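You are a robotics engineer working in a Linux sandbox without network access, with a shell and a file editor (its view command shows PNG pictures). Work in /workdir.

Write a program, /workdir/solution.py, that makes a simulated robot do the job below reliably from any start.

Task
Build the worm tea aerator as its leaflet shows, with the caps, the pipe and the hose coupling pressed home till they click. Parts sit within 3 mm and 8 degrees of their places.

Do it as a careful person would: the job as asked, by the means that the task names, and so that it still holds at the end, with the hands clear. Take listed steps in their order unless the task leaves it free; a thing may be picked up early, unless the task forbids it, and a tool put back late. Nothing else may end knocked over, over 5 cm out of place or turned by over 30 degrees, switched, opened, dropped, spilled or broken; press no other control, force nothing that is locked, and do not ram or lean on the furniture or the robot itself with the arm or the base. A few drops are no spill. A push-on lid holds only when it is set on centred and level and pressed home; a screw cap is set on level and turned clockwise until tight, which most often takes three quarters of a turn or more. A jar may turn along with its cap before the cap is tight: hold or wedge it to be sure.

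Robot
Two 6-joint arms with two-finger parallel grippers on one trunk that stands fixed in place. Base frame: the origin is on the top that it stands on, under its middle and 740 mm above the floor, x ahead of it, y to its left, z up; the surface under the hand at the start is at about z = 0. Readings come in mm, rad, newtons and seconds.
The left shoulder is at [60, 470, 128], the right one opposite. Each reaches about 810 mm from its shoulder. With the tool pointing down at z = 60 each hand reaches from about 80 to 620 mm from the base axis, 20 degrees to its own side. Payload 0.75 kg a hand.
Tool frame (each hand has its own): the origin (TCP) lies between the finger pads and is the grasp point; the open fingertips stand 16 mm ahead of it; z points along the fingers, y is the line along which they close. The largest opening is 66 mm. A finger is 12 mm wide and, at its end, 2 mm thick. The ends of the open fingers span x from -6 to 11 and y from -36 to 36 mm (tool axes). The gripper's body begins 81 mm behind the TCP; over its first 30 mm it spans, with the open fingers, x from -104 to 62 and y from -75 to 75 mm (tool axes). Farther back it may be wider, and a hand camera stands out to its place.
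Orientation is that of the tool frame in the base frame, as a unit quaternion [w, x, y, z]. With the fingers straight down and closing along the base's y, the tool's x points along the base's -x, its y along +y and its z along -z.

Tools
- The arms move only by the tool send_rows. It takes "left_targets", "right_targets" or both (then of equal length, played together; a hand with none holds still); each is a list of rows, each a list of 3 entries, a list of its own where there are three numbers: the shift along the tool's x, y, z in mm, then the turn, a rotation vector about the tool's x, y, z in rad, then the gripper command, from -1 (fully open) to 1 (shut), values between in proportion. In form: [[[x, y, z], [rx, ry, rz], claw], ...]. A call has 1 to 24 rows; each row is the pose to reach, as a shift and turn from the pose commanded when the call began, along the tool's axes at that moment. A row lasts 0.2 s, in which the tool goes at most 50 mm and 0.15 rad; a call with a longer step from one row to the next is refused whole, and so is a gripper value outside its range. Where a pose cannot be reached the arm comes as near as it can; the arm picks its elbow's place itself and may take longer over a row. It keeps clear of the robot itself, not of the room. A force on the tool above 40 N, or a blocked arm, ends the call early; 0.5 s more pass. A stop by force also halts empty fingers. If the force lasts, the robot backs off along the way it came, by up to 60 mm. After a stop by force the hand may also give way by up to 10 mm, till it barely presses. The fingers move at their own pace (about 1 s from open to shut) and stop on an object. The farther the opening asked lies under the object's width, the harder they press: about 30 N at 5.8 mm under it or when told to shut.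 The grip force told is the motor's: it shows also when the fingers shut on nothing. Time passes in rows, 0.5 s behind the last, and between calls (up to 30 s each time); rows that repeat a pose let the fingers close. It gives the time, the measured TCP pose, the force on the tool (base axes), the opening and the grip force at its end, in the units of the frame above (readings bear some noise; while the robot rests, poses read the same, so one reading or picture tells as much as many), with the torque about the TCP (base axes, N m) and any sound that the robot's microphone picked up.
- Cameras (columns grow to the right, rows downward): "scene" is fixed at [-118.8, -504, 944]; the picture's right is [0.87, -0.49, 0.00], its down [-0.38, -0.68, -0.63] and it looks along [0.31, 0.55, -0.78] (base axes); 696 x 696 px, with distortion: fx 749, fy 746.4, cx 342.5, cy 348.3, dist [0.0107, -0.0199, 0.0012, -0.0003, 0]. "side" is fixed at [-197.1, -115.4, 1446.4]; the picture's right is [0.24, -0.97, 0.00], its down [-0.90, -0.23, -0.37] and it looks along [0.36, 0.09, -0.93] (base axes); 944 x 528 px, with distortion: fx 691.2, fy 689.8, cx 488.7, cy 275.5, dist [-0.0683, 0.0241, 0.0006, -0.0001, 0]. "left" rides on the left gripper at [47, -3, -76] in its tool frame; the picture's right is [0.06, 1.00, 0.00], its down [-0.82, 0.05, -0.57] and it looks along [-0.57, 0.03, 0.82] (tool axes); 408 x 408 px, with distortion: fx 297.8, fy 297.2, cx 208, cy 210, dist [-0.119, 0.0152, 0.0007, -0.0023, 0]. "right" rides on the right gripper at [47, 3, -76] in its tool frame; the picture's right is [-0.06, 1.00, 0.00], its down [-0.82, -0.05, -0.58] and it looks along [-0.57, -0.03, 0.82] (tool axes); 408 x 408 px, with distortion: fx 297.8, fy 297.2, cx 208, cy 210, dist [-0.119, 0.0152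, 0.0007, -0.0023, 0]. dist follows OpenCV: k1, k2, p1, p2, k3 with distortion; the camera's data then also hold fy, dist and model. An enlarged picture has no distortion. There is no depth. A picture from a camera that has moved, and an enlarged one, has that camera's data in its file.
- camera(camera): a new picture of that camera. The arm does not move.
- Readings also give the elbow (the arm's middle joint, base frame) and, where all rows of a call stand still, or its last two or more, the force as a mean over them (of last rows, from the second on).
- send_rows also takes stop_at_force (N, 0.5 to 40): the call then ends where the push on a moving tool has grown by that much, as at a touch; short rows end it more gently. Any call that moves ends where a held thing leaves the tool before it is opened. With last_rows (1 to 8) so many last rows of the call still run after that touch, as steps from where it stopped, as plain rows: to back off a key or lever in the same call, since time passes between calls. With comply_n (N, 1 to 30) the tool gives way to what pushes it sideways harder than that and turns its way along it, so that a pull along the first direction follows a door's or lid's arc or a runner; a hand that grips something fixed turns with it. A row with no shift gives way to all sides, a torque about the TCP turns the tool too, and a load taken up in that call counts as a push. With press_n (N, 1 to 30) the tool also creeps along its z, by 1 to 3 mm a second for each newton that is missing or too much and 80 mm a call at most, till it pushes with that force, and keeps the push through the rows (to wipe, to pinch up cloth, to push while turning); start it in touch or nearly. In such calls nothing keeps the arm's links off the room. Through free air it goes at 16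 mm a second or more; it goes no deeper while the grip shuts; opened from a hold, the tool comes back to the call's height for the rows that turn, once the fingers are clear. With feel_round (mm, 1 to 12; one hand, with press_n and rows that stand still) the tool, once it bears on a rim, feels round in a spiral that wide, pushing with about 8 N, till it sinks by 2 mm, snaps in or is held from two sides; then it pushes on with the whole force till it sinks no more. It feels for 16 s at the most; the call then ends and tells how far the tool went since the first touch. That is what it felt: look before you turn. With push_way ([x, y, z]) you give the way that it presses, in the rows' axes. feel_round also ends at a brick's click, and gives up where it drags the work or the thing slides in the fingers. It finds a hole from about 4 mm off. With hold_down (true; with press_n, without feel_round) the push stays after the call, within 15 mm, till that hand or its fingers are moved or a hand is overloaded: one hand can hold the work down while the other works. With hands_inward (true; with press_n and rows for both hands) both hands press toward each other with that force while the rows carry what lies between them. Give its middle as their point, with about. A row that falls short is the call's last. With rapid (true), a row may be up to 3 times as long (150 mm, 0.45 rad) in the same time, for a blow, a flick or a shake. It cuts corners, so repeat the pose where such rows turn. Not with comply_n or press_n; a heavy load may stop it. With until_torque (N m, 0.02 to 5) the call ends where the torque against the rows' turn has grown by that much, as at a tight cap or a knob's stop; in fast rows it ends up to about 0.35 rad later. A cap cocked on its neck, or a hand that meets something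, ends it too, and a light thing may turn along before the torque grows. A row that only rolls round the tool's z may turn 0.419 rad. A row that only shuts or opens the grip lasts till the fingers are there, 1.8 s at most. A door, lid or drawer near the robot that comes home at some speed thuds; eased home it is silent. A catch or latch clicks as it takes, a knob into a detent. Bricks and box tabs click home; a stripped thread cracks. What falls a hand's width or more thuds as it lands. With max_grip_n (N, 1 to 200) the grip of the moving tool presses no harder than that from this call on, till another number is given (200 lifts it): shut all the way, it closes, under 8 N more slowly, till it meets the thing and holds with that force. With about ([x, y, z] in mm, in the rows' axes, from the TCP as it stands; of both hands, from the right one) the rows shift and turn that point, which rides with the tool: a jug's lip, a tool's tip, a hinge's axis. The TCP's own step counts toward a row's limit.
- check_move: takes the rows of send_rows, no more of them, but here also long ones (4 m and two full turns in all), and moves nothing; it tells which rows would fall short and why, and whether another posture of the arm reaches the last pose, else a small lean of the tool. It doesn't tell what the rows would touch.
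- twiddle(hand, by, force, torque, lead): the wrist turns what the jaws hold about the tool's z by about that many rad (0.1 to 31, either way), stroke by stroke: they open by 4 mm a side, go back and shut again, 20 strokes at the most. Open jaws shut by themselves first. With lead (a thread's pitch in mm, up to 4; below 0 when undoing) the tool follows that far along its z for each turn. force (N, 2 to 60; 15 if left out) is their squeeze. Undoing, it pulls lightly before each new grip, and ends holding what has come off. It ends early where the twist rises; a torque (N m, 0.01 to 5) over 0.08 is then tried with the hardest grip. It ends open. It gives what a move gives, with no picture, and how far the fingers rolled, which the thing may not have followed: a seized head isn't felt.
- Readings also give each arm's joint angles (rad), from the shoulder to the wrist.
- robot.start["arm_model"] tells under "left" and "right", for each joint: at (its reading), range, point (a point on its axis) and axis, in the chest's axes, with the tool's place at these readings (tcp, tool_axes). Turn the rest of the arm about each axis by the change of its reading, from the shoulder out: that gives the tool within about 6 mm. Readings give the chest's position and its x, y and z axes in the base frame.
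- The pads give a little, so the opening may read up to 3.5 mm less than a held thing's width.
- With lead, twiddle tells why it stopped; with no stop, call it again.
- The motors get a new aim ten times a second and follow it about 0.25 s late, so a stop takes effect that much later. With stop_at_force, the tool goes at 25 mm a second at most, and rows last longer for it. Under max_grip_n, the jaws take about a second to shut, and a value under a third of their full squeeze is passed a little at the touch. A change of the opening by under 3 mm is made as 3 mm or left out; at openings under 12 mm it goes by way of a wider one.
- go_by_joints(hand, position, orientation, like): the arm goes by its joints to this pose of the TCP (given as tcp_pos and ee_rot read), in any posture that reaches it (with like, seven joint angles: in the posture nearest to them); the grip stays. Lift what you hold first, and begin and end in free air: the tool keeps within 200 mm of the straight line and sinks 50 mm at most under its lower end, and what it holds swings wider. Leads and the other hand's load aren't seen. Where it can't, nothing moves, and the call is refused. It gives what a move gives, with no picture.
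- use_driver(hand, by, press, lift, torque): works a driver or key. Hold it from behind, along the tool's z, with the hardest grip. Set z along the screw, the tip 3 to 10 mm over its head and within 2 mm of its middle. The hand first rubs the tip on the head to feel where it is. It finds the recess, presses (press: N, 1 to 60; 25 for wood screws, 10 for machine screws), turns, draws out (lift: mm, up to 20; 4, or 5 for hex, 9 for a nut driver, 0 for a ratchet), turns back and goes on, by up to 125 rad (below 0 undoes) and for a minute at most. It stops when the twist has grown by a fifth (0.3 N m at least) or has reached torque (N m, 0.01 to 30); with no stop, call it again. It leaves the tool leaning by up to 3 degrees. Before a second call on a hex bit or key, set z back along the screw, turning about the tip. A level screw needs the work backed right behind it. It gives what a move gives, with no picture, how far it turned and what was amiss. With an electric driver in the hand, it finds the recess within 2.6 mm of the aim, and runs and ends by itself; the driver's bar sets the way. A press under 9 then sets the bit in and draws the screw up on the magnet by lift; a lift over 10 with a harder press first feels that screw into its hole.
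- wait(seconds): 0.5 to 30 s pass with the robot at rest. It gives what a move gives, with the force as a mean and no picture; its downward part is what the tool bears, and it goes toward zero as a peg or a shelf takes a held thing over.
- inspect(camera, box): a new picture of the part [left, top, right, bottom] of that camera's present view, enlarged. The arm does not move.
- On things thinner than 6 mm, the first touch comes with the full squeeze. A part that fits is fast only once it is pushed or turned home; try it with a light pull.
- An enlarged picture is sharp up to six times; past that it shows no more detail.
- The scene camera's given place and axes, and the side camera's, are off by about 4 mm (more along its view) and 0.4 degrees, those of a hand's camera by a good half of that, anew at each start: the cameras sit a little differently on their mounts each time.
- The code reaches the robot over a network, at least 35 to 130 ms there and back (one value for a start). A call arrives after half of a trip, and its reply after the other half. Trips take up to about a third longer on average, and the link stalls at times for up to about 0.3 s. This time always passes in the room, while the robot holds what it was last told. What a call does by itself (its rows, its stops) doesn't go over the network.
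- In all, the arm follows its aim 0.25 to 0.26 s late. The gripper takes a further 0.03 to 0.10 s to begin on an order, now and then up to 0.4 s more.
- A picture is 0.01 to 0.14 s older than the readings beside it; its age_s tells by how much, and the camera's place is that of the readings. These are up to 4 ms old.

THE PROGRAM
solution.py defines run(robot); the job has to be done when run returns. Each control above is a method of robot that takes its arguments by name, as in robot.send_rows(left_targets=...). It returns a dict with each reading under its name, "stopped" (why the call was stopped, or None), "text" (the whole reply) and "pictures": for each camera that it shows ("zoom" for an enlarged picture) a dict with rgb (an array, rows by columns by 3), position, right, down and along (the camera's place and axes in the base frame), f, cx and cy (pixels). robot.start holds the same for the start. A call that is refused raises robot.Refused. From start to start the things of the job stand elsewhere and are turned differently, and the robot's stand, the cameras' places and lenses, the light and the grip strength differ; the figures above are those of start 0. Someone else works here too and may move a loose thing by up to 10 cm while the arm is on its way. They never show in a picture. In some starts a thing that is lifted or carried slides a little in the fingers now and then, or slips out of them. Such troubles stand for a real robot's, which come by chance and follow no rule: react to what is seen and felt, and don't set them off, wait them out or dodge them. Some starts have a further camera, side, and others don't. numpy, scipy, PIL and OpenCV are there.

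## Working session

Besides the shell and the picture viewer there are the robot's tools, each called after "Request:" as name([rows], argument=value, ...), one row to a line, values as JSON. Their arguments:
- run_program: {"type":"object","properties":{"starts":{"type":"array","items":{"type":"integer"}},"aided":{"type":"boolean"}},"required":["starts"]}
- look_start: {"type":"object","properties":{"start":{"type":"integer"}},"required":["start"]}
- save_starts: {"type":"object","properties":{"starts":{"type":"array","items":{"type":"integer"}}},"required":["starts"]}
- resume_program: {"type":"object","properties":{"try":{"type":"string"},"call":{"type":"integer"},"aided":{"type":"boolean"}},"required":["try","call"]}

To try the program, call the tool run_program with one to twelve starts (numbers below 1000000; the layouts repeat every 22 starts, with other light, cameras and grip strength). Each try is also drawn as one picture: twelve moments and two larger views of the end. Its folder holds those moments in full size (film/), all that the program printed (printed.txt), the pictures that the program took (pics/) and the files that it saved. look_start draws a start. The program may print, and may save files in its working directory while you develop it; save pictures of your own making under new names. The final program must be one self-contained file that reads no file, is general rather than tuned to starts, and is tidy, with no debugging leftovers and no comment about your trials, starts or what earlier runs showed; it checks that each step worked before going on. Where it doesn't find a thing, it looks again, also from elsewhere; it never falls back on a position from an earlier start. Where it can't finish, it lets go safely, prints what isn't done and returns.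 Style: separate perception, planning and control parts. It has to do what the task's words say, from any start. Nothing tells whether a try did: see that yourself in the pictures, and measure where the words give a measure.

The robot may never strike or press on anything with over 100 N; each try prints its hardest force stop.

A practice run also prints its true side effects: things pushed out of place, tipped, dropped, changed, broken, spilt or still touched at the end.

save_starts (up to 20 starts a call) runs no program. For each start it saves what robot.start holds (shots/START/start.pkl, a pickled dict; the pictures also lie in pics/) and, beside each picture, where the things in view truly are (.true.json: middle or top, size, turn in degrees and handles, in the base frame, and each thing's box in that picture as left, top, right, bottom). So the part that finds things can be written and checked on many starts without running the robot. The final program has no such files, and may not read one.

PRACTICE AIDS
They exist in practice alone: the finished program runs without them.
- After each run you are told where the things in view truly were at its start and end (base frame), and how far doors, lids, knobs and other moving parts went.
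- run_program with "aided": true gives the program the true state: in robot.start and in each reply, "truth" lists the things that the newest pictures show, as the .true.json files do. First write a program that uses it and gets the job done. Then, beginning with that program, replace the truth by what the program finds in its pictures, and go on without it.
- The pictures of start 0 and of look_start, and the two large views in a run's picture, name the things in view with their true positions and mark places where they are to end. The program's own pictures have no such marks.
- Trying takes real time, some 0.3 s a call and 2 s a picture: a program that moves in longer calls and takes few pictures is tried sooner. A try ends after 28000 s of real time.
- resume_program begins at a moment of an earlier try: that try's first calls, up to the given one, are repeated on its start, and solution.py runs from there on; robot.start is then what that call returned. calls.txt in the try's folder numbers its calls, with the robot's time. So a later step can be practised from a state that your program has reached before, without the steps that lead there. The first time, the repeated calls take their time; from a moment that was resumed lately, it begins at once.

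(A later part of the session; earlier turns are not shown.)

```bash
cd /workdir && cat src/a_geometry.py src/b_shapes.py
```

```text
import copy
import itertools
import math

import cv2
import numpy as np
from scipy.spatial.transform import Rotation

# ======================================================================================
# Geometry: millimetres and radians; a pose is a 4 x 4 matrix
# ======================================================================================

EX, EY, UP = np.eye(3)
DEG = math.pi / 180
norm = np.linalg.norm


def unit(v):
    v = np.asarray(v, float)
    return v / np.maximum(norm(v, axis=-1, keepdims=True), 1e-12)


def turn(vector):
    """Rotation matrix of a rotation vector."""
    return cv2.Rodrigues(np.asarray(vector, float))[0]


def turn_vector(matrix):
    return Rotation.from_matrix(matrix[:3, :3]).as_rotvec()


def pose(rotation=None, place=(0, 0, 0)):
    result = np.eye(4)
    if rotation is not None:
        result[:3, :3] = rotation
    result[:3, 3] = place
    return result


def inverse(frame):
    return pose(frame[:3, :3].T, -frame[:3, :3].T @ frame[:3, 3])


def carry(frame, points):
    return np.asarray(points, float) @ frame[:3, :3].T + frame[:3, 3]


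def shifted(frame, shift):
    return pose(frame[:3, :3], frame[:3, 3] + shift)


def nudged(frame, step):
    """The frame shifted by step[:3] and turned about its origin by step[3:], in outer axes."""
    return pose(turn(step[3:]) @ frame[:3, :3], frame[:3, 3] + step[:3])


def difference(frame, start):
    """The step that nudges start into frame."""
    return np.r_[frame[:3, 3] - start[:3, 3], turn_vector(frame[:3, :3] @ start[:3, :3].T)]


def swing(a, b):
    """Shortest rotation that takes the direction a to the direction b."""
    axis = np.cross(a, b)
    if norm(axis) < 1e-9:
        axis = np.cross(a, EX if abs(a[0]) < 0.9 else EY)
    return turn(unit(axis) * angle_between(a, b))


def angle_between(a, b):
    return math.atan2(norm(np.cross(a, b)), np.dot(a, b))


def axis_pose(place, axis=UP):
    return pose(swing(UP, unit(axis)), place)


def level(heading):
    return np.array([math.cos(heading), math.sin(heading), 0.0])


def wrap(angle):
    return (angle + math.pi) % (2 * math.pi) - math.pi


def tool_axes(heading, lean):
    """Tool pointing down, then leaning its fingers out along the heading (camera side low)."""
    return turn(UP * heading) @ turn(-EY * lean) @ np.diag([-1.0, 1.0, -1.0])


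class Kinematics:
    """One arm: waist, shoulder, elbow and a three-axis wrist. Angles have the same sense for both arms."""

    def __init__(self, model, chest):
        used = [0, 1, 3, 4, 5, 6]
        point, axis = np.array(model['point']), np.array(model['axis'])
        tcp, at = np.array(model['tcp']), np.array(model['at'])
        self.sense = np.ones(6)
        self.sense[0] = np.sign(axis[0][2])
        self.sense[3] = np.sign(axis[4] @ (point[5] - point[3]))
        self.sense[5] = np.sign(axis[6] @ (tcp - point[5]))
        self.limits = np.sort(np.array(model['range'])[used] * self.sense[:, None], axis=1)
        self.shoulder = point[1] + chest
        upper = point[3] - point[1]
        self.upper, self.fore, self.hand = norm(upper), norm(point[5] - point[3]), norm(tcp - point[5])
        self.bend = math.atan2(upper @ level(at[0] * self.sense[0]), upper[2]) - at[1]
        self.used = used

    def from_readings(self, angles):
        return np.array(angles)[self.used] * self.sense

    def chain(self, q):
        """Tool pose, and a point and the axis of each joint."""
        waist = turn(UP * q[0])
        side = waist[:, 1]
        elbow = self.shoulder + waist @ [math.sin(q[1] + self.bend), 0, math.cos(q[1] + self.bend)] * self.upper
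        fore = waist @ turn(EY * (q[1] + q[2] - math.pi / 2))
        wrist = elbow + fore[:, 0] * self.fore
        hand = fore @ turn(EX * q[3]) @ turn(EY * q[4])
        rolled = hand @ turn(EX * q[5])
        tool = pose(np.c_[-rolled[:, 2], rolled[:, 1], rolled[:, 0]], wrist + hand[:, 0] * self.hand)
        points = np.array([self.shoulder, self.shoulder, elbow, wrist, wrist, wrist])
        return tool, points, np.array([UP, side, side, fore[:, 0], hand[:, 1], hand[:, 0]])

    def tool(self, q):
        return self.chain(q)[0]

    def shoulder_and_elbow(self, reach):
        """Elbow-up angles that put the wrist at `reach` from the shoulder."""
        span = norm(reach)
        inner = math.acos((self.upper ** 2 + self.fore ** 2 - span ** 2) / (2 * self.upper * self.fore))
        lift = math.acos((self.upper ** 2 + span ** 2 - self.fore ** 2) / (2 * self.upper * span))
        return math.acos(reach[2] / span) - lift - self.bend, math.pi - inner + self.bend

    def posture(self, tool, margin=0.06, spare=8.0, bent=0.25):
        """Joint angles for a tool pose, clear of the joints' ends, full stretch and a straight wrist; or None."""
        reach = tool[:3, 3] - tool[:3, 2] * self.hand - self.shoulder
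        if not 60 < norm(reach) < self.upper + self.fore - spare:
            return None
        waist = math.atan2(reach[1], reach[0])
        shoulder, elbow = self.shoulder_and_elbow(reach)
        fore = turn(UP * waist) @ turn(EY * (shoulder + elbow - math.pi / 2))
        m = fore.T @ np.c_[tool[:3, 2], tool[:3, 1], -tool[:3, 0]]
        pitch = math.acos(min(1.0, max(-1.0, m[0, 0])))
        q = np.array([waist, shoulder, elbow, math.atan2(m[1, 0], -m[2, 0]), pitch, math.atan2(m[0, 1], m[0, 2])])
        inside = np.all(q > self.limits[:, 0] + margin) and np.all(q < self.limits[:, 1] - margin)
        return q if inside and pitch > bent else None

    def raised(self, q, height):
        """The posture with the wrist higher up; the tool keeps its axes as far as the joints allow."""
        tool, points, _ = self.chain(q)
        reach = points[3] + UP * height - self.shoulder
        reach *= min(1.0, (self.upper + self.fore - 15) / norm(reach))
        same = self.posture(shifted(tool, self.shoulder + reach - points[3]))
        if same is not None and np.abs(same - q)[3:].max() < 1.0:
            return same
        return np.r_[q[0], self.shoulder_and_elbow(reach), q[3:]]
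from a_geometry import *  # DEV


def ramp(value, zero, one):
    return np.clip((value - zero) / (one - zero), 0, 1)


# Materials by log(red / green), log(blue / green) and brightness.
PAINTS = {
    'blue': lambda a, b, v: ramp(b - a, 0.2, 0.42) * ramp(a, 0, -0.15),
    'green': lambda a, b, v: ramp(a, -0.1, -0.25) * ramp(b, -0.05, -0.17),
    'orange': lambda a, b, v: ramp(a + 0.08 * b, 0.27, 0.37) * ramp(b + 0.55 * a, 0.05, -0.05),
    'red': lambda a, b, v: ramp(a, 0.3, 0.5) * ramp(b + 0.6 * a, -0.08, 0.08),
    'brass': lambda a, b, v: ramp(b + 1.2 * a, -0.15, -0.35) * ramp(a, 0.02, 0.1) * ramp(a + 0.1 * b, 0.6, 0.45),
    'black': lambda a, b, v: ramp(v, 105, 75) * ramp(np.hypot(a - 0.08, b + 0.05), 0.45, 0.25),
    'grey': lambda a, b, v: ramp(np.hypot(a, b), 0.3, 0.15) * ramp(v, 30, 50),
    'white': lambda a, b, v: ramp(np.hypot(a, b), 0.45, 0.28) * ramp(v, 50, 75),
    'steel': lambda a, b, v: ramp(np.hypot(a - 0.12, (b + 0.2) * 0.6), 0.42, 0.3),
    'wood': lambda a, b, v: ramp(np.hypot(a - 0.23, (b + 0.38) * 0.6), 0.2, 0.12) * ramp(v, 45, 70),
}


def usual_grey(rgb):
    """The colour that most greyish pixels have: the bench top's, as this camera renders it."""
    pixels = rgb[::4, ::4].reshape(-1, 3).astype(float)
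    grey = pixels[(np.ptp(np.log(pixels + 4), axis=1) < 0.3) & (pixels.max(1) > 70)]
    return np.median(grey, axis=0) if len(grey) > 50 else np.array([138.0, 132.0, 121.0])


class View:
    """One picture, balanced on the bench's grey, with its lens; `frame` is the camera's pose (right, down, along)."""

    def __init__(self, picture, bench_colour=None):
        self.rgb = np.asarray(picture['rgb'])
        self.height, self.width = self.rgb.shape[:2]
        self.focal = np.array([picture['f'], picture.get('fy') or picture['f']], float)
        self.centre = np.array([picture['cx'], picture['cy']], float)
        dist = picture.get('dist')
        self.dist = np.zeros(5) if dist is None else np.array(dist, float)
        u, _, vt = np.linalg.svd(np.c_[picture['right'], picture['down'], picture['along']])
        self.told = pose(u @ vt, picture['position'])
        self.frame = self.told
        self.bench_colour = usual_grey(self.rgb) if bench_colour is None else bench_colour
        self.covered = np.zeros((self.height, self.width), np.float32)
        self.develop()

    def develop(self):
        self.tone = cv2.GaussianBlur((self.rgb * (135 / self.bench_colour)).astype(np.float32), (0, 0), 0.8)
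        self.paints = {}

    @property
    def eye(self):
        return self.frame[:3, 3]

    def reduced(self, factor):
        """The same view with fewer pixels."""
        if factor > 0.8:
            return self
        small = copy.copy(self)
        small.width, small.height = int(self.width * factor), int(self.height * factor)
        small.rgb, small.covered = (cv2.resize(image, (small.width, small.height), interpolation=cv2.INTER_AREA)
                                    for image in (self.rgb, self.covered))
        factor = np.array([small.width / self.width, small.height / self.height])
        small.focal, small.centre = self.focal * factor, (self.centre + 0.5) * factor - 0.5
        small.develop()
        return small

    def local(self, points):
        return (np.asarray(points, float) - self.eye) @ self.frame[:3, :3]

    def pixels(self, points):
        local = self.local(points)
        flat = np.clip(local[..., :2] / np.maximum(local[..., 2:], 1.0), -1.2, 1.2)
        x, y = flat[..., 0], flat[..., 1]
        k1, k2, p1, p2, k3 = self.dist
        r2 = x * x + y * y
        gain = 1 + r2 * (k1 + r2 * (k2 + r2 * k3))
        bent = np.stack([x * gain + 2 * p1 * x * y + p2 * (r2 + 2 * x * x),
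                         y * gain + p1 * (r2 + 2 * y * y) + 2 * p2 * x * y], -1)
        return bent * self.focal + self.centre

    def rays(self, pixels):
        flat = (np.asarray(pixels, float).reshape(-1, 1, 2) - self.centre) / self.focal
        flat = cv2.undistortPoints(flat, np.eye(3), self.dist).reshape(-1, 2)
        return unit(np.c_[flat, np.ones(len(flat))]) @ self.frame[:3, :3].T

    def at_height(self, pixels, z):
        rays = self.rays(pixels)
        return self.eye + rays * ((z - self.eye[2]) / np.minimum(rays[:, 2:], -1e-3))

    def shows(self, points, border=2.0):
        px = self.pixels(points)
        return ((self.local(points)[..., 2] > 10) & (px[..., 0] > border) & (px[..., 1] > border)
                & (px[..., 0] < self.width - 1 - border) & (px[..., 1] < self.height - 1 - border))

    def paint(self, name):
        """How much each pixel looks like a material, from 0 to 1."""
        if name == 'mesh' and name not in self.paints:
            self.paints[name] = self.mesh()
        if name not in self.paints:
            logs = np.log(self.tone + 4)
            warm, cool = logs[..., 0] - logs[..., 1], logs[..., 2] - logs[..., 1]
            self.paints[name] = PAINTS[name](warm, cool, self.tone.max(2)).astype(np.float32)
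        return self.paints[name]

    def mesh(self):
        """How much each pixel looks like fine, colourless wire mesh."""
        grey = np.log(self.rgb.astype(np.float32).mean(2) + 15)
        detail = np.abs(cv2.GaussianBlur(grey, (0, 0), 0.6) - cv2.GaussianBlur(grey, (0, 0), 1.6))
        detail = cv2.medianBlur(np.clip(detail * 4000, 0, 255).astype(np.uint8), 11)
        usual = np.percentile(detail[::4, ::4], 20)
        return ramp(detail - usual, 20, 50).astype(np.float32) * ramp(cv2.blur(self.paint('steel'), (9, 9)), 0.4, 0.8)

    def scale(self, point):
        """Pixels to the millimetre at a point."""
        return self.focal[0] / max(self.local(point)[2], 10.0)


def sample(image, pixels):
    pixels = np.asarray(pixels, np.float32)
    return cv2.remap(image, pixels[..., 0], pixels[..., 1], cv2.INTER_LINEAR, borderMode=cv2.BORDER_REPLICATE)


class Shape:
    """Turned solids with parallel axes: (x, y, paint, profile), the (radius, z) profile going out, up and in."""

    def __init__(self, *solids):
        self.solids = [(x, y, np.array(profile, float)) for x, y, _, profile in solids]
        self.paints = [solid[2] for solid in solids]
        rings, walls, tubes = [], [], []
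        for index, (x, y, profile) in enumerate(self.solids):
            ahead = np.roll(profile, -1, 0) - profile
            normals = unit(np.c_[ahead[:, 1], -ahead[:, 0]])
            for i, (r, z) in enumerate(profile):
                before, after = normals[i - 1], normals[i]
                if r > 0:
                    rings.append([x, y, r, z, *before, *after, before[0] * after[1] - before[1] * after[0], index])
                if after[0] > 0.3 and ahead[i, 1] > 1.2:
                    walls.append([x, y, r, z, *(profile[i] + ahead[i]), *after, index])
            heights = np.unique(profile[:, 1])
            for low, high in zip(heights, heights[1:]):
                spans = [(a, b) for a, b in zip(profile, np.roll(profile, -1, 0))
                         if min(a[1], b[1]) <= low and max(a[1], b[1]) >= high]
                radii = sorted(sorted(np.interp([low, high], *np.array(sorted([a, b], key=lambda p: p[1])).T[::-1]))
                               for a, b in spans)
                tubes += [[x, y, inner[1], outer[0], low, high] for inner, outer in zip(radii[::2], radii[1::2])]
        self.rings, self.walls, self.tubes = np.array(rings), np.array(walls), np.array(tubes)

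    def blocks(self, points, eye, slack=0.15):
        """Which points does the shape hide from the eye? Both are given in the shape's frame."""
        x, y, inner, outer, low, high = self.tubes.T
        way = unit(eye - points)
        length = norm(eye - points, axis=1)[:, None]
        climb = np.where(np.abs(way[:, 2:]) < 1e-9, 1e-9, way[:, 2:])
        t0, t1 = (low - points[:, 2:]) / climb, (high - points[:, 2:]) / climb
        start, end = np.maximum(np.minimum(t0, t1), 0), np.minimum(np.maximum(t0, t1), length)
        dx, dy = points[:, :1] - x, points[:, 1:2] - y
        a = np.maximum(way[:, :1] ** 2 + way[:, 1:2] ** 2, 1e-12)
        middle = -(dx * way[:, :1] + dy * way[:, 1:2]) / a
        miss = dx * dx + dy * dy - middle * middle * a

        def within(radius):
            half = np.sqrt(np.maximum(radius ** 2 - miss, 0) / a)
            return np.maximum(np.minimum(end, middle + half) - np.maximum(start, middle - half), 0)
        return (within(outer - slack) - within(np.where(inner > 0, inner + slack, 0))).sum(1) > 0.4

    def edges(self, eye, spacing):
        """Visible edge points, their tangents and outward normals, whether they border the background, and their solid."""
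        counts = np.clip((2 * math.pi * self.rings[:, 2] / spacing).astype(int), 10, 120)
        ring = np.repeat(self.rings, counts, 0)
        angle = np.concatenate([np.arange(n) * 2 * math.pi / n for n in counts])
        radial = np.c_[np.cos(angle), np.sin(angle), np.zeros(len(angle))]
        points = ring[:, [0, 1, 3]] + radial * ring[:, 2:3]
        first, second = radial * ring[:, 4:5] + UP * ring[:, 5:6], radial * ring[:, 6:7] + UP * ring[:, 7:8]
        sight = unit(eye - points)
        facing = np.c_[(first * sight).sum(1), (second * sight).sum(1)]
        outline = (facing.min(1) < 0) & (ring[:, 8] > 0)
        keep = outline & (facing.max(1) > 0) | (facing.min(1) > 0.05) & (np.abs(ring[:, 8]) > 0.55)
        found = [np.c_[points, np.cross(UP, radial), unit(first + second), outline, ring[:, 9]][keep]]
        for x, y, r0, z0, r1, z1, nr, nz, index in self.walls:
            cosine = (r0 - nz * (eye[2] - z0) / nr) / max(math.hypot(eye[0] - x, eye[1] - y), 1e-6)
            if abs(cosine) < 0.98:
                count = min(max(int((z1 - z0) / spacing), 1), 60)
                share = (np.arange(count)[:, None] + 0.5) / count
                for side in (-1, 1):
                    out = level(math.atan2(eye[1] - y, eye[0] - x) + side * math.acos(cosine))
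                    along = out * (r1 - r0) + UP * (z1 - z0)
                    rest = np.r_[unit(along), out * nr + UP * nz, 1, index]
                    found.append(np.c_[np.array([x, y, z0]) + out * r0 + share * along, np.tile(rest, (count, 1))])
        found = np.concatenate(found)
        found = found[~self.blocks(found[:, :3] + found[:, 6:9] * 0.1, eye)]
        beside = found[:, :3] + found[:, 6:9] * 0.4
        outline = (found[:, 9] > 0) & ~self.blocks(beside, 2 * beside - eye)
        return found[:, :3], found[:, 3:6], found[:, 6:9], outline, found[:, 10].astype(int)
```

```bash
cd /workdir && cat src/c_fit.py src/d_parts.py
```

```text
from b_shapes import *  # DEV

NEUTRAL = {'grey', 'white', 'steel'}


class Edges:
    """A shape's edges in a view, each matched to the best colour step across it within `span` pixels."""

    def __init__(self, view, shape, frame, span, others=(), spacing=4.0):
        eye = carry(inverse(frame), view.eye)
        points, tangents, normals, outline, solid = shape.edges(eye, spacing / view.scale(frame[:3, 3]))
        world = carry(frame, points)
        px = view.pixels(world)
        keep = view.shows(world, 3)
        if keep.any():
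            keep &= sample(view.covered, px[None])[0] < 0.5
        for other, place in others:
            back = inverse(place)
            keep &= ~other.blocks(carry(back, world), carry(back, view.eye), slack=-0.6)
        self.view, self.count = view, int(keep.sum())
        self.points, self.outline, self.solid, px = points[keep], outline[keep], solid[keep], px[keep]
        if not self.count:
            return
        world = world[keep]
        along = unit(view.pixels(world + 0.1 * tangents[keep] @ frame[:3, :3].T) - px)
        across = np.c_[along[:, 1], -along[:, 0]]
        outward = view.pixels(world + 0.1 * normals[keep] @ frame[:3, :3].T) - px
        self.across = across * np.where((across * outward).sum(1) < 0, -1, 1)[:, None]
        step = max(0.5, span / 12)
        gap = math.ceil(2.5 / step)
        offsets = np.arange(-math.ceil(span / step) - gap, math.ceil(span / step) + gap + 1) * step
        line = px[:, None] + self.across[:, None] * offsets[:, None]
        tone = sum(sample(view.tone, line + along[:, None] * k) for k in (-1.5, 0, 1.5)) / 3
        half = math.ceil(1 / step)
        change = norm(np.roll(tone, -half, 1) - np.roll(tone, half, 1), axis=2)[:, gap:-gap]
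        contrast = change / (tone.mean(2)[:, gap:-gap] + 40)
        merit = contrast / (contrast + 0.08)
        self.bare = np.zeros(self.count, bool)
        for name in set(shape.paints):
            rows = np.array([paint == name for paint in shape.paints])[self.solid]
            if rows.any():
                paint = sample(view.paint(name), line[rows])
                inside, outside = paint[:, :-2 * gap], paint[:, 2 * gap:]
                fits = np.where(self.outline[rows, None], (0.1 + 0.9 * inside) * (1 - 0.85 * outside),
                                0.1 + 0.5 * np.maximum(inside, outside))
                merit[rows] *= 0.15 + 0.6 * inside if name in NEUTRAL else fits
        merit *= sample(view.covered, line)[:, gap:-gap] < 0.5
        offsets = offsets[gap:-gap]
        peak = (change[:, 1:-1] >= change[:, :-2]) & (change[:, 1:-1] > change[:, 2:])
        best = np.argmax(peak * merit[:, 1:-1] * np.exp(-(offsets[1:-1] / span) ** 2), 1) + 1
        row = np.arange(self.count)
        a, b, c = change[row, best - 1], change[row, best], change[row, best + 1]
        self.offset = offsets[best] + step * np.clip(0.5 * (a - c) / np.minimum(a - 2 * b + c, -1e-6), -1, 1)
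        self.merit = merit[row, best] * peak[row, best - 1]
        self.found = px + self.across * self.offset[:, None]

    def equations(self, frame, tolerance):
        """Weighted normal equations for a nudge of the frame."""
        view = self.view
        world = carry(frame, self.points)
        miss = ((self.found - view.pixels(world)) * self.across).sum(1)
        local = view.local(world)
        pull = self.across * view.focal / local[:, 2:]
        pull = np.c_[pull, -(pull * local[:, :2]).sum(1) / local[:, 2]] @ view.frame[:3, :3].T
        slopes = np.c_[pull, np.cross(world - frame[:3, 3], pull)]
        weight = self.merit ** 2 / (1 + (miss / tolerance) ** 2) ** 2
        return slopes.T @ (slopes * weight[:, None]), slopes.T @ (miss * weight)

    def support(self, tolerance=1.2):
        return np.minimum(self.merit / 0.35, 1) * np.exp(-(self.offset / tolerance) ** 2)


class Fit:
    """A shape's pose, fitted to its edges in one or more views."""

    def __init__(self, views, shape, frame, spans=(10, 6, 4, 2.5, 2), belief=None, others=()):
        """`belief` is what is known beforehand: a pose and the 6 x 6 weight of a nudge from it."""
        centre, firmness = belief or (frame, np.diag([1 / 30 ** 2] * 3 + [1 / 0.5 ** 2] * 3))
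        self.weight = np.zeros((6, 6))
        for span in spans:
            matches = [Edges(view, shape, frame, span, others) for view in views]
            for tolerance in (span, span / 1.6, span / 2.5):
                parts = [m.equations(frame, tolerance) for m in matches if m.count]
                trust = 4 / span ** 2
                self.weight = trust * sum((p[0] for p in parts), np.zeros((6, 6)))
                pull = trust * sum((p[1] for p in parts), np.zeros(6)) + firmness @ difference(centre, frame)
                frame = nudged(frame, np.linalg.solve(self.weight + firmness, pull))
        self.frame, self.seen_from = frame, views[0].frame
        self.matches = [m for m in (Edges(view, shape, frame, 2.5, others) for view in views) if m.count]
        self.count = sum(m.count for m in self.matches)
        self.support = sum(m.support().sum() for m in self.matches)
        self.score = self.support / (self.count + 3)


def silhouette(view, shape, frame, solids=None):
    """Mask of the pixels that the shape's solids cover, holes included."""
    mask = np.zeros((view.height, view.width), np.uint8)
    angle = np.linspace(0, 2 * math.pi, 24, endpoint=False)
    circle = np.c_[np.cos(angle), np.sin(angle), np.zeros(24)]
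    for index, (x, y, profile) in enumerate(shape.solids):
        if solids is None or index in solids:
            rings = carry(frame, np.array([x, y, 0]) + circle * profile[:, None, :1] + UP * profile[:, None, 1:])
            if view.local(rings)[..., 2].min() > 5:
                px = (view.pixels(rings) * 8).round().astype(np.int32)
                for i in range(len(px)):
                    cv2.fillConvexPoly(mask, cv2.convexHull(np.r_[px[i - 1], px[i]]), 1, cv2.LINE_8, 3)
    return mask


def slide(view, shape, frame, reach):
    """Shift the shape across the picture, by up to `reach` pixels, to where its colours match best."""
    total = np.zeros((2 * reach + 1, 2 * reach + 1), np.float32)
    whole = silhouette(view, shape, frame, [i for i, paint in enumerate(shape.paints) if paint not in NEUTRAL])
    for name in set(shape.paints) - NEUTRAL:
        mask = silhouette(view, shape, frame, [i for i, paint in enumerate(shape.paints) if paint == name])
        rim = cv2.dilate(mask, np.ones((9, 9), np.uint8)) > whole
        if mask.any():
            template = (mask - 0.6 * rim * mask.sum() / max(rim.sum(), 1)).astype(np.float32)
            paint = view.paint(name) * (1 - view.covered)
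            total += cv2.matchTemplate(np.pad(paint, reach), template, cv2.TM_CCORR)
    offsets = np.arange(-reach, reach + 1) / reach
    total *= np.exp(-0.3 * (offsets[:, None] ** 2 + offsets ** 2))
    if total.max() <= 0:
        return frame
    row, column = np.unravel_index(np.argmax(total), total.shape)
    middle = view.pixels(frame[:3, 3]) if view.shows(frame[:3, 3]) else np.array([view.width, view.height]) / 2
    before, after = view.rays([middle, middle + [column - reach, row - reach]])
    rotation = swing(before, after)
    return pose(rotation, view.eye - rotation @ view.eye) @ frame
from c_fit import *  # DEV

# ======================================================================================
# The kit: each part's frame has its origin in the middle and z up as it is built in
# ======================================================================================


def ring(inner, outer, height):
    return [(inner, 0), (outer, 0), (outer, height), (inner, height)]


class Kind:
    """A kind of part. `band` is the stretch of its side that the fingers may hold: radius, lowest and highest z."""

    def __init__(self, name, paint, profile, band, either_way=False):
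        profile = np.array(profile, float)
        self.name, self.paint, self.either_way = name, paint, either_way
        self.radius, self.half = profile[:, 0].max(), profile[:, 1].max() / 2
        self.profile = profile - [0, self.half]
        self.shape = Shape((0, 0, paint, self.profile))
        self.grip_radius, self.grip_low, self.grip_high = np.array(band) - [0, self.half, self.half]
        self.size = math.hypot(self.radius, self.half)

    def corners(self, frame, spare=0.0):
        """Points around both ends of the part."""
        return carry(frame, [(self.radius + spare) * level(k * math.pi / 3) + UP * end * (self.half + spare)
                             for k in range(6) for end in (-1, 1)])

    def depth(self, axis):
        """How far the part reaches below its middle when its z points along the axis."""
        return np.max(self.profile[:, 0] * math.hypot(axis[0], axis[1]) - self.profile[:, 1] * axis[2])


GASKET = Kind('gasket', 'black', ring(5.6, 16, 12), (16, 0, 12), either_way=True)
STONE = Kind('stone', 'blue', ring(5.55, 14.5, 45), (14.5, 0, 45), either_way=True)
CAP = Kind('cap', 'orange', [(0, 10), (5.35, 10), (5.35, 0), (12, 0), (12, 14.8), (9.4, 17), (0, 17)], (12, 0, 14.8))
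PIPE = Kind('pipe', 'white', [(0, 0), (6.5, 0), (8, 2.5), (8, 162.5), (6.5, 165), (0, 165)], (8, 30, 160), either_way=True)
COLLAR = Kind('collar', 'red', ring(8.7, 15, 22), (15, 0, 22), either_way=True)
BASKET = Kind('basket', 'steel', [(8.7, 0), (28, 0), (28, 80), (24.4, 80), (24.4, 3), (11.7, 3), (11.7, 80), (8.7, 80)],
              (28, 0, 80))
LID = Kind('lid', 'green', [(8.7, 0), (28.5, 0), (28.5, 5), (15, 5), (15, 20), (8.7, 20)], (15, 5, 20))
COUPLING = Kind('coupling', 'brass', [(0, 14), (8.35, 14), (8.35, 0), (13, 0), (13, 20), (4.6, 23), (4.6, 26.5),
                                      (6.05, 26.5), (4.6, 31.5), (6.05, 31.5), (4.6, 36.5), (6.05, 36.5), (4.6, 43), (0, 43)],
                (13, 0, 20))
KINDS = (GASKET, STONE, CAP, PIPE, COLLAR, BASKET, LID, COUPLING)

DECK_RADIUS, DECK, POST_TOP, SOCKET_TOP = 98.0, 26.5, 93.5, 44.5
POSTS = [70.7 * level(k * math.pi / 2) for k in range(4)]
BASE = Shape(*[(x, y, 'brass', [(0, DECK), (5, DECK), (5, POST_TOP - 2.75), (3.5, POST_TOP), (0, POST_TOP)])
               for x, y, _ in POSTS],
             (0, 0, 'grey', [(8.35, DECK), (16, DECK), (16, SOCKET_TOP), (8.35, SOCKET_TOP)]))
```

```bash
cd /workdir && cat src/e_gripper.py src/f_arm.py src/devtrace.py
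```

```text
from d_parts import *  # DEV

WIDE_OPEN = 66.0


class FingerEdges:
    """The fingers' outline as their camera sees it, in the tool frame; fits like a Shape."""
    paints = ['black']
    lines = (((6, 0, 15.5), (-1.7, 0, 15.6), (0, -1, 0), 6),
             ((-2.5, 0.2, 13.5), (-20, 5.1, -35), (0, -1, 0), 40),
             ((8.4, 3.0, 14), (15.25, 17.5, -20), (0.8, 0.4, 0.4), 25))

    def __init__(self, gap):
        found = []
        for start, end, normal, count in self.lines:
            points = np.linspace(start, end, count + 2)[1:-1] + EY * gap / 2
            half = np.c_[points, np.tile(np.r_[unit(np.subtract(end, start)), normal], (count, 1))]
            found += [half, half * np.tile([1, -1, 1], 3)]
        self.found = np.concatenate(found)

    def edges(self, eye, spacing):
        count = len(self.found)
        return self.found[:, :3], self.found[:, 3:6], self.found[:, 6:], np.ones(count, bool), np.zeros(count, int)


def cover_fingers(view, tool, gap):
    """Mark the pixels that the camera's own fingers hide."""
    blade = [(6, 0, 15.7), (-1.7, 0, 15.7), (8, 2.2, 16), (-1.7, 2.2, 16), (-26, 6.8, -52), (21, 29, -45), (25, 3, -47)]
    knuckle = [(x, t, z) for x, z in ((10, -47), (26, -46), (32, -54), (32, -64), (0, -70)) for t in (2.5, 30)]
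    mask = np.zeros((view.height, view.width), np.uint8)
    for piece, side in itertools.product((blade, knuckle), (1, -1)):
        corners = carry(tool, (np.array(piece) + EY * gap / 2) * [1, side, 1])
        local = view.local(corners)
        hull = corners[cv2.convexHull((local[:, :2] / local[:, 2:]).astype(np.float32), returnPoints=False)[:, 0]]
        border = np.concatenate([np.linspace(a, b, 12) for a, b in zip(hull, np.roll(hull, -1, 0))])
        cv2.fillPoly(mask, [view.pixels(border).round().astype(np.int32)], 1)
    margin = 2 * int(1.5 + 0.35 * view.scale(tool[:3, 3])) + 1
    view.covered = cv2.dilate(mask, np.ones((margin, margin), np.uint8)).astype(np.float32)


def finger_balls():
    """Balls (x, y, z, radius) that fill one finger, y counted from its inner face."""
    balls = []
    for z in (15, 12.5, 9.5, 6, 2, -3, -9, -16, -24, -33, -43, -55, -68):
        back = 16 - z
        radius = min(1.1 + 0.17 * back, 13)
        low, high = max(-2.7 - 0.36 * back, -27) + radius, min(6.8 + 0.33 * back, 32) - radius
        balls += [(x, radius + 0.05 * back, z, radius) for x in np.linspace(low, high, 4)]
    return np.array(balls)


FINGER_BALLS = finger_balls()
BODY_BALLS = np.array(
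    [(x, y, -95, 15) for x in (-12, 12) for y in np.linspace(-62, 62, 8)]                   # rail
    + [(53, 0, -84, 13), (35, 0, -92, 10)]                                                  # camera in use
    + [(x, y, z, 15) for x, z in ((-92, -107), (-72, -115), (-94, -118), (-50, -122)) for y in (-10, 10)]
    + [(0, 0, z, 37) for z in (-130, -160, -195)], float)


def hand_balls(gap):
    finger = FINGER_BALLS + [0, gap / 2, 0, 0]
    return np.r_[finger, finger * [1, -1, 1, 1], BODY_BALLS]


class Block:
    """An obstacle: a box, or with two half sizes a cylinder along the frame's z; `margin` is kept from it."""

    def __init__(self, frame, half, margin=0.0):
        self.back, self.half, self.margin = inverse(frame), np.array(half, float), margin
        self.middle, self.size = frame[:3, 3], norm(half) + margin

    def distance(self, points):
        local = np.abs(carry(self.back, points))
        if len(self.half) == 2:
            local = np.stack([np.hypot(local[..., 0], local[..., 1]), local[..., 2]], -1)
        beyond = local - self.half
        return norm(np.maximum(beyond, 0), axis=-1) + np.minimum(beyond.max(-1), 0) - self.margin


def column(x, y, radius, top, margin=0.0, foot=0.0):
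    return Block(pose(None, (x, y, (foot + top) / 2)), (radius, (top - foot) / 2), margin)


def clearance(points, radii, blocks, enough=25.0):
    """Least room around each set of balls (the last axis but one), counted up to `enough`."""
    least = np.full(points.shape[:-1], enough)
    low, high = points.reshape(-1, 3).min(0), points.reshape(-1, 3).max(0)
    for block in blocks:
        reach = block.size + radii + enough
        if norm(np.clip(block.middle, low, high) - block.middle) < reach.max():
            near = ((points - block.middle) ** 2).sum(-1) < reach ** 2
            room = block.distance(points[near]) - np.broadcast_to(radii, near.shape)[near]
            least[near] = np.minimum(least[near], room)
    return least.min(-1)


def placed(frames, balls):
    """Centres of the balls for each of several frames."""
    frames = np.asarray(frames)
    return np.einsum('nij,mj->nmi', frames[:, :3, :3], balls[:, :3]) + frames[:, None, :3, 3]
from e_gripper import *  # DEV
from devtrace import *  # DEV


WRIST_FLEX = 0.5 * DEG  # for each N m


class Trouble(Exception):
    """A step did not go as planned; the scene has to be looked at anew."""


class Bump(Trouble):
    pass


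class Slip(Trouble):
    pass


class Arm:
    """One arm: its readings corrected by calibration, moves that allow for joint friction, and its camera."""

    def __init__(self, robot, side):
        self.robot, self.side = robot, side
        self.kinematics = Kinematics(robot.start['arm_model'][side], np.array(robot.start['chest position']))
        self.errors = np.zeros(9)            # joint zero offsets, then the flex of shoulder, elbow and wrist
        self.told_mounts = []
        self.mount_error = np.eye(4)
        self.lag_trim = np.zeros((2, 6))
        self.claw = -1.0
        self.take(robot.start)
        self.commanded = self.read_tool
        self.note_mount(View(robot.start['pictures'][side]))

    # ---- state

    def take(self, reply):
        w, x, y, z = reply[self.side + '_ee_rot']
        self.read_tool = pose(Rotation.from_quat([x, y, z, w]).as_matrix(), reply[self.side + '_tcp_pos'])
        self.read_q = self.angles_of(self.read_tool, self.kinematics.from_readings(reply[self.side + '_joint angles']))
        self.gap = reply[self.side + '_finger_gap']
        self.force = np.array(reply[self.side + '_wrist_force'])

    def angles_of(self, tool, q):
        """Joint angles near q that give this tool pose."""
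        scale = np.array([1, 1, 1, 100, 100, 100])
        for _ in range(2):
            now, points, axes = self.kinematics.chain(q)
            slopes = np.c_[np.cross(axes, now[:3, 3] - points), axes].T * scale[:, None]
            q = q + np.linalg.solve(slopes.T @ slopes + 100 * np.eye(6), slopes.T @ (difference(tool, now) * scale))
        return q

    def loads(self, q):
        """Gravity's torque on each joint in N m, from rough link masses."""
        tool, points, axes = self.kinematics.chain(q)
        centres = np.array([points[1] + 0.7 * (points[2] - points[1]), points[2] + 0.4 * (points[3] - points[2]),
                            points[2] + 0.85 * (points[3] - points[2]), *carry(tool, [(0, 0, -155), (-22, 0, -100)])])
        weights = np.triu(np.ones((6, 5)), -1) * [0.8, 0.8, 0.32, 0.4, 0.6] * 9.81e-3
        return (np.cross(axes, weights @ centres - points * weights.sum(1, keepdims=True)) @ -UP)

    def correction(self, q, errors=None):
        """True joint angles less read ones."""
        errors = self.errors if errors is None else errors
        flex = np.r_[0, errors[6:8], np.full(3, WRIST_FLEX + errors[8])]
        return errors[:6] + flex * self.loads(q)

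    @property
    def q(self):
        return self.read_q + self.correction(self.read_q)

    @property
    def tool(self):
        return self.kinematics.tool(self.q)

    # ---- camera

    def note_mount(self, view):
        self.told_mounts.append(difference(inverse(self.read_tool) @ view.told, np.eye(4)))
        self.told_mount = nudged(np.eye(4), np.median(self.told_mounts, axis=0))

    @property
    def mount(self):
        return self.mount_error @ self.told_mount

    def camera_pose(self, read_q, errors=None):
        return self.kinematics.tool(read_q + self.correction(read_q, errors)) @ self.mount

    def look(self, at=None):
        """A picture from the hand; with `at`, enlarged to hold these points."""
        box = None if at is None else self.zoom_box(at)
        if box is None:
            view = View(self.robot.camera(camera=self.side)['pictures'][self.side])
        else:
            view = View(self.robot.inspect(camera=self.side, box=box)['pictures']['zoom'])
        if len(self.told_mounts) < 25:
            self.note_mount(view)
        view.read_q, view.gap = self.angles_of(view.told @ inverse(self.told_mount), self.read_q), self.gap
        return self.place_view(view)

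    def place_view(self, view):
        view.frame = self.camera_pose(view.read_q)
        view.tool = view.frame @ inverse(self.mount)
        cover_fingers(view, view.tool, view.gap)
        return view

    def lens(self, tool=None):
        """The camera as it would stand with the tool at this pose."""
        if not hasattr(self, 'start_view'):
            self.start_view = View(self.robot.start['pictures'][self.side])
        self.start_view.frame = (self.tool if tool is None else tool) @ self.mount
        return self.start_view

    def zoom_box(self, points):
        lens = self.lens()
        px = np.clip(lens.pixels(points), 0, [lens.width, lens.height])
        size = max(np.ptp(px, axis=0).max() + 16, lens.width / 6)
        if size > 0.85 * min(lens.width, lens.height):
            return None
        corner = np.clip((px.min(0) + px.max(0) - size) / 2, 0, [lens.width - size, lens.height - size])
        return [int(c) for c in (*corner, *(corner + size))]

    # ---- motion

    def lags(self, q):
        """How far the command leads each joint while it moves up (first row) or down."""
        load = self.loads(q)
        both = np.array([[0.12, 0.12, -0.07, 0.13, 0.12, 0.2], [-0.12, -0.22, -0.85, -0.15, -0.25, -0.2]])
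        both[:, 1] += -0.12 * load[1] + np.array([0.065, -0.065]) * abs(load[1])
        both[:, 2] += np.array([-0.03, -0.12]) * (load[2] - 4.7)
        both[:, 3] -= 0.35 * load[3]
        return both * DEG + self.lag_trim

    def aim(self, q, going):
        """The pose to command for the true joint angles q; `going` is each joint's direction, from -1 to 1."""
        up, down = self.lags(q)
        return self.kinematics.tool(q - self.correction(q) + (up + down) / 2 + going * (up - down) / 2)

    def call(self, name, **arguments):
        try:
            reply = getattr(self.robot, name)(**arguments)
        except self.robot.Refused as refusal:
            raise Trouble(f'{name} refused: {refusal}')
        self.take(reply)
        self.text = reply['text']
        trace(self, name, reply)  # DEV
        if reply['stopped']:
            self.commanded = self.read_tool
            raise (Bump if 'force' in reply['stopped'] or 'block' in reply['stopped'] else Slip)(reply['stopped'])
        return reply

    def send(self, aims, **options):
        """Play commanded poses as rows, adding rows where a step would be too long."""
        rows, last = [], self.commanded
        for aim in aims:
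            step = difference(aim, last)
            count = int(max(norm(step[:3]) / 48, norm(step[3:]) / 0.145)) + 1
            rows += [nudged(last, step * (k + 1) / count) for k in range(count)]
            last = aim
        while rows:
            back = inverse(self.commanded)
            count = min(len(rows), 20)
            moves = [back @ row for row in rows[:count]]
            targets = [[move[:3, 3].tolist(), turn_vector(move).tolist(), self.claw] for move in moves]
            self.call('send_rows', **{self.side + '_targets': targets}, **options)
            self.commanded, rows = rows[count - 1], rows[count:]

    def follow(self, path, pace=35.0, hold=2):
        """Pass through true joint angles at `pace` mm a row, then ease the motors into their dead band."""
        aims, last, going = [], self.q, np.zeros(6)
        for q in path:
            step = difference(self.kinematics.tool(q), self.kinematics.tool(last))
            count = int(max(norm(step[:3]), np.abs(q - last).max() * 330, norm(step[3:]) * 280) / pace) + 1
            going = np.clip(going + (q - last) / (0.04 * DEG), -1, 1)
            aims += [self.aim(last + (q - last) * (k + 1) / count, going) for k in range(count)]
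            last = q
        self.send(aims + aims[-1:] * hold + [self.aim(last, going * 0.3)])

    def straight(self, tool, spacing=12.0):
        """Joint angles along the straight way to a tool pose."""
        start = self.tool
        step = difference(tool, start)
        count = int(max(norm(step[:3]), 150 * norm(step[3:])) / spacing) + 1
        path = []
        for k in range(count):
            q = self.kinematics.posture(nudged(start, step * (k + 1) / count), margin=0.02, spare=1.0, bent=0.1)
            if q is None:
                raise Trouble('the straight way leaves the reach')
            path.append(q)
        return path

    def line(self, tool, pace=13.0):
        self.follow(self.straight(tool, min(pace * 0.95, 12.0)), pace)

    def set_gap(self, gap, **options):
        self.claw = float(np.clip(1 - 2 * gap / WIDE_OPEN, -1, 1))
        self.send([self.commanded], **options)
import pickle,time
LOG=[]
KNOWN=('left_','right_','time_s','chest','left joints','right joints')
def trace(arm,name,reply):
    extra=[l for l in reply['text'].split('\n') if not l.startswith(KNOWN)]
    if extra: print('   [%s %s t=%s] %s'%(arm.side,name,reply.get('time_s'),' | '.join(extra)))
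```

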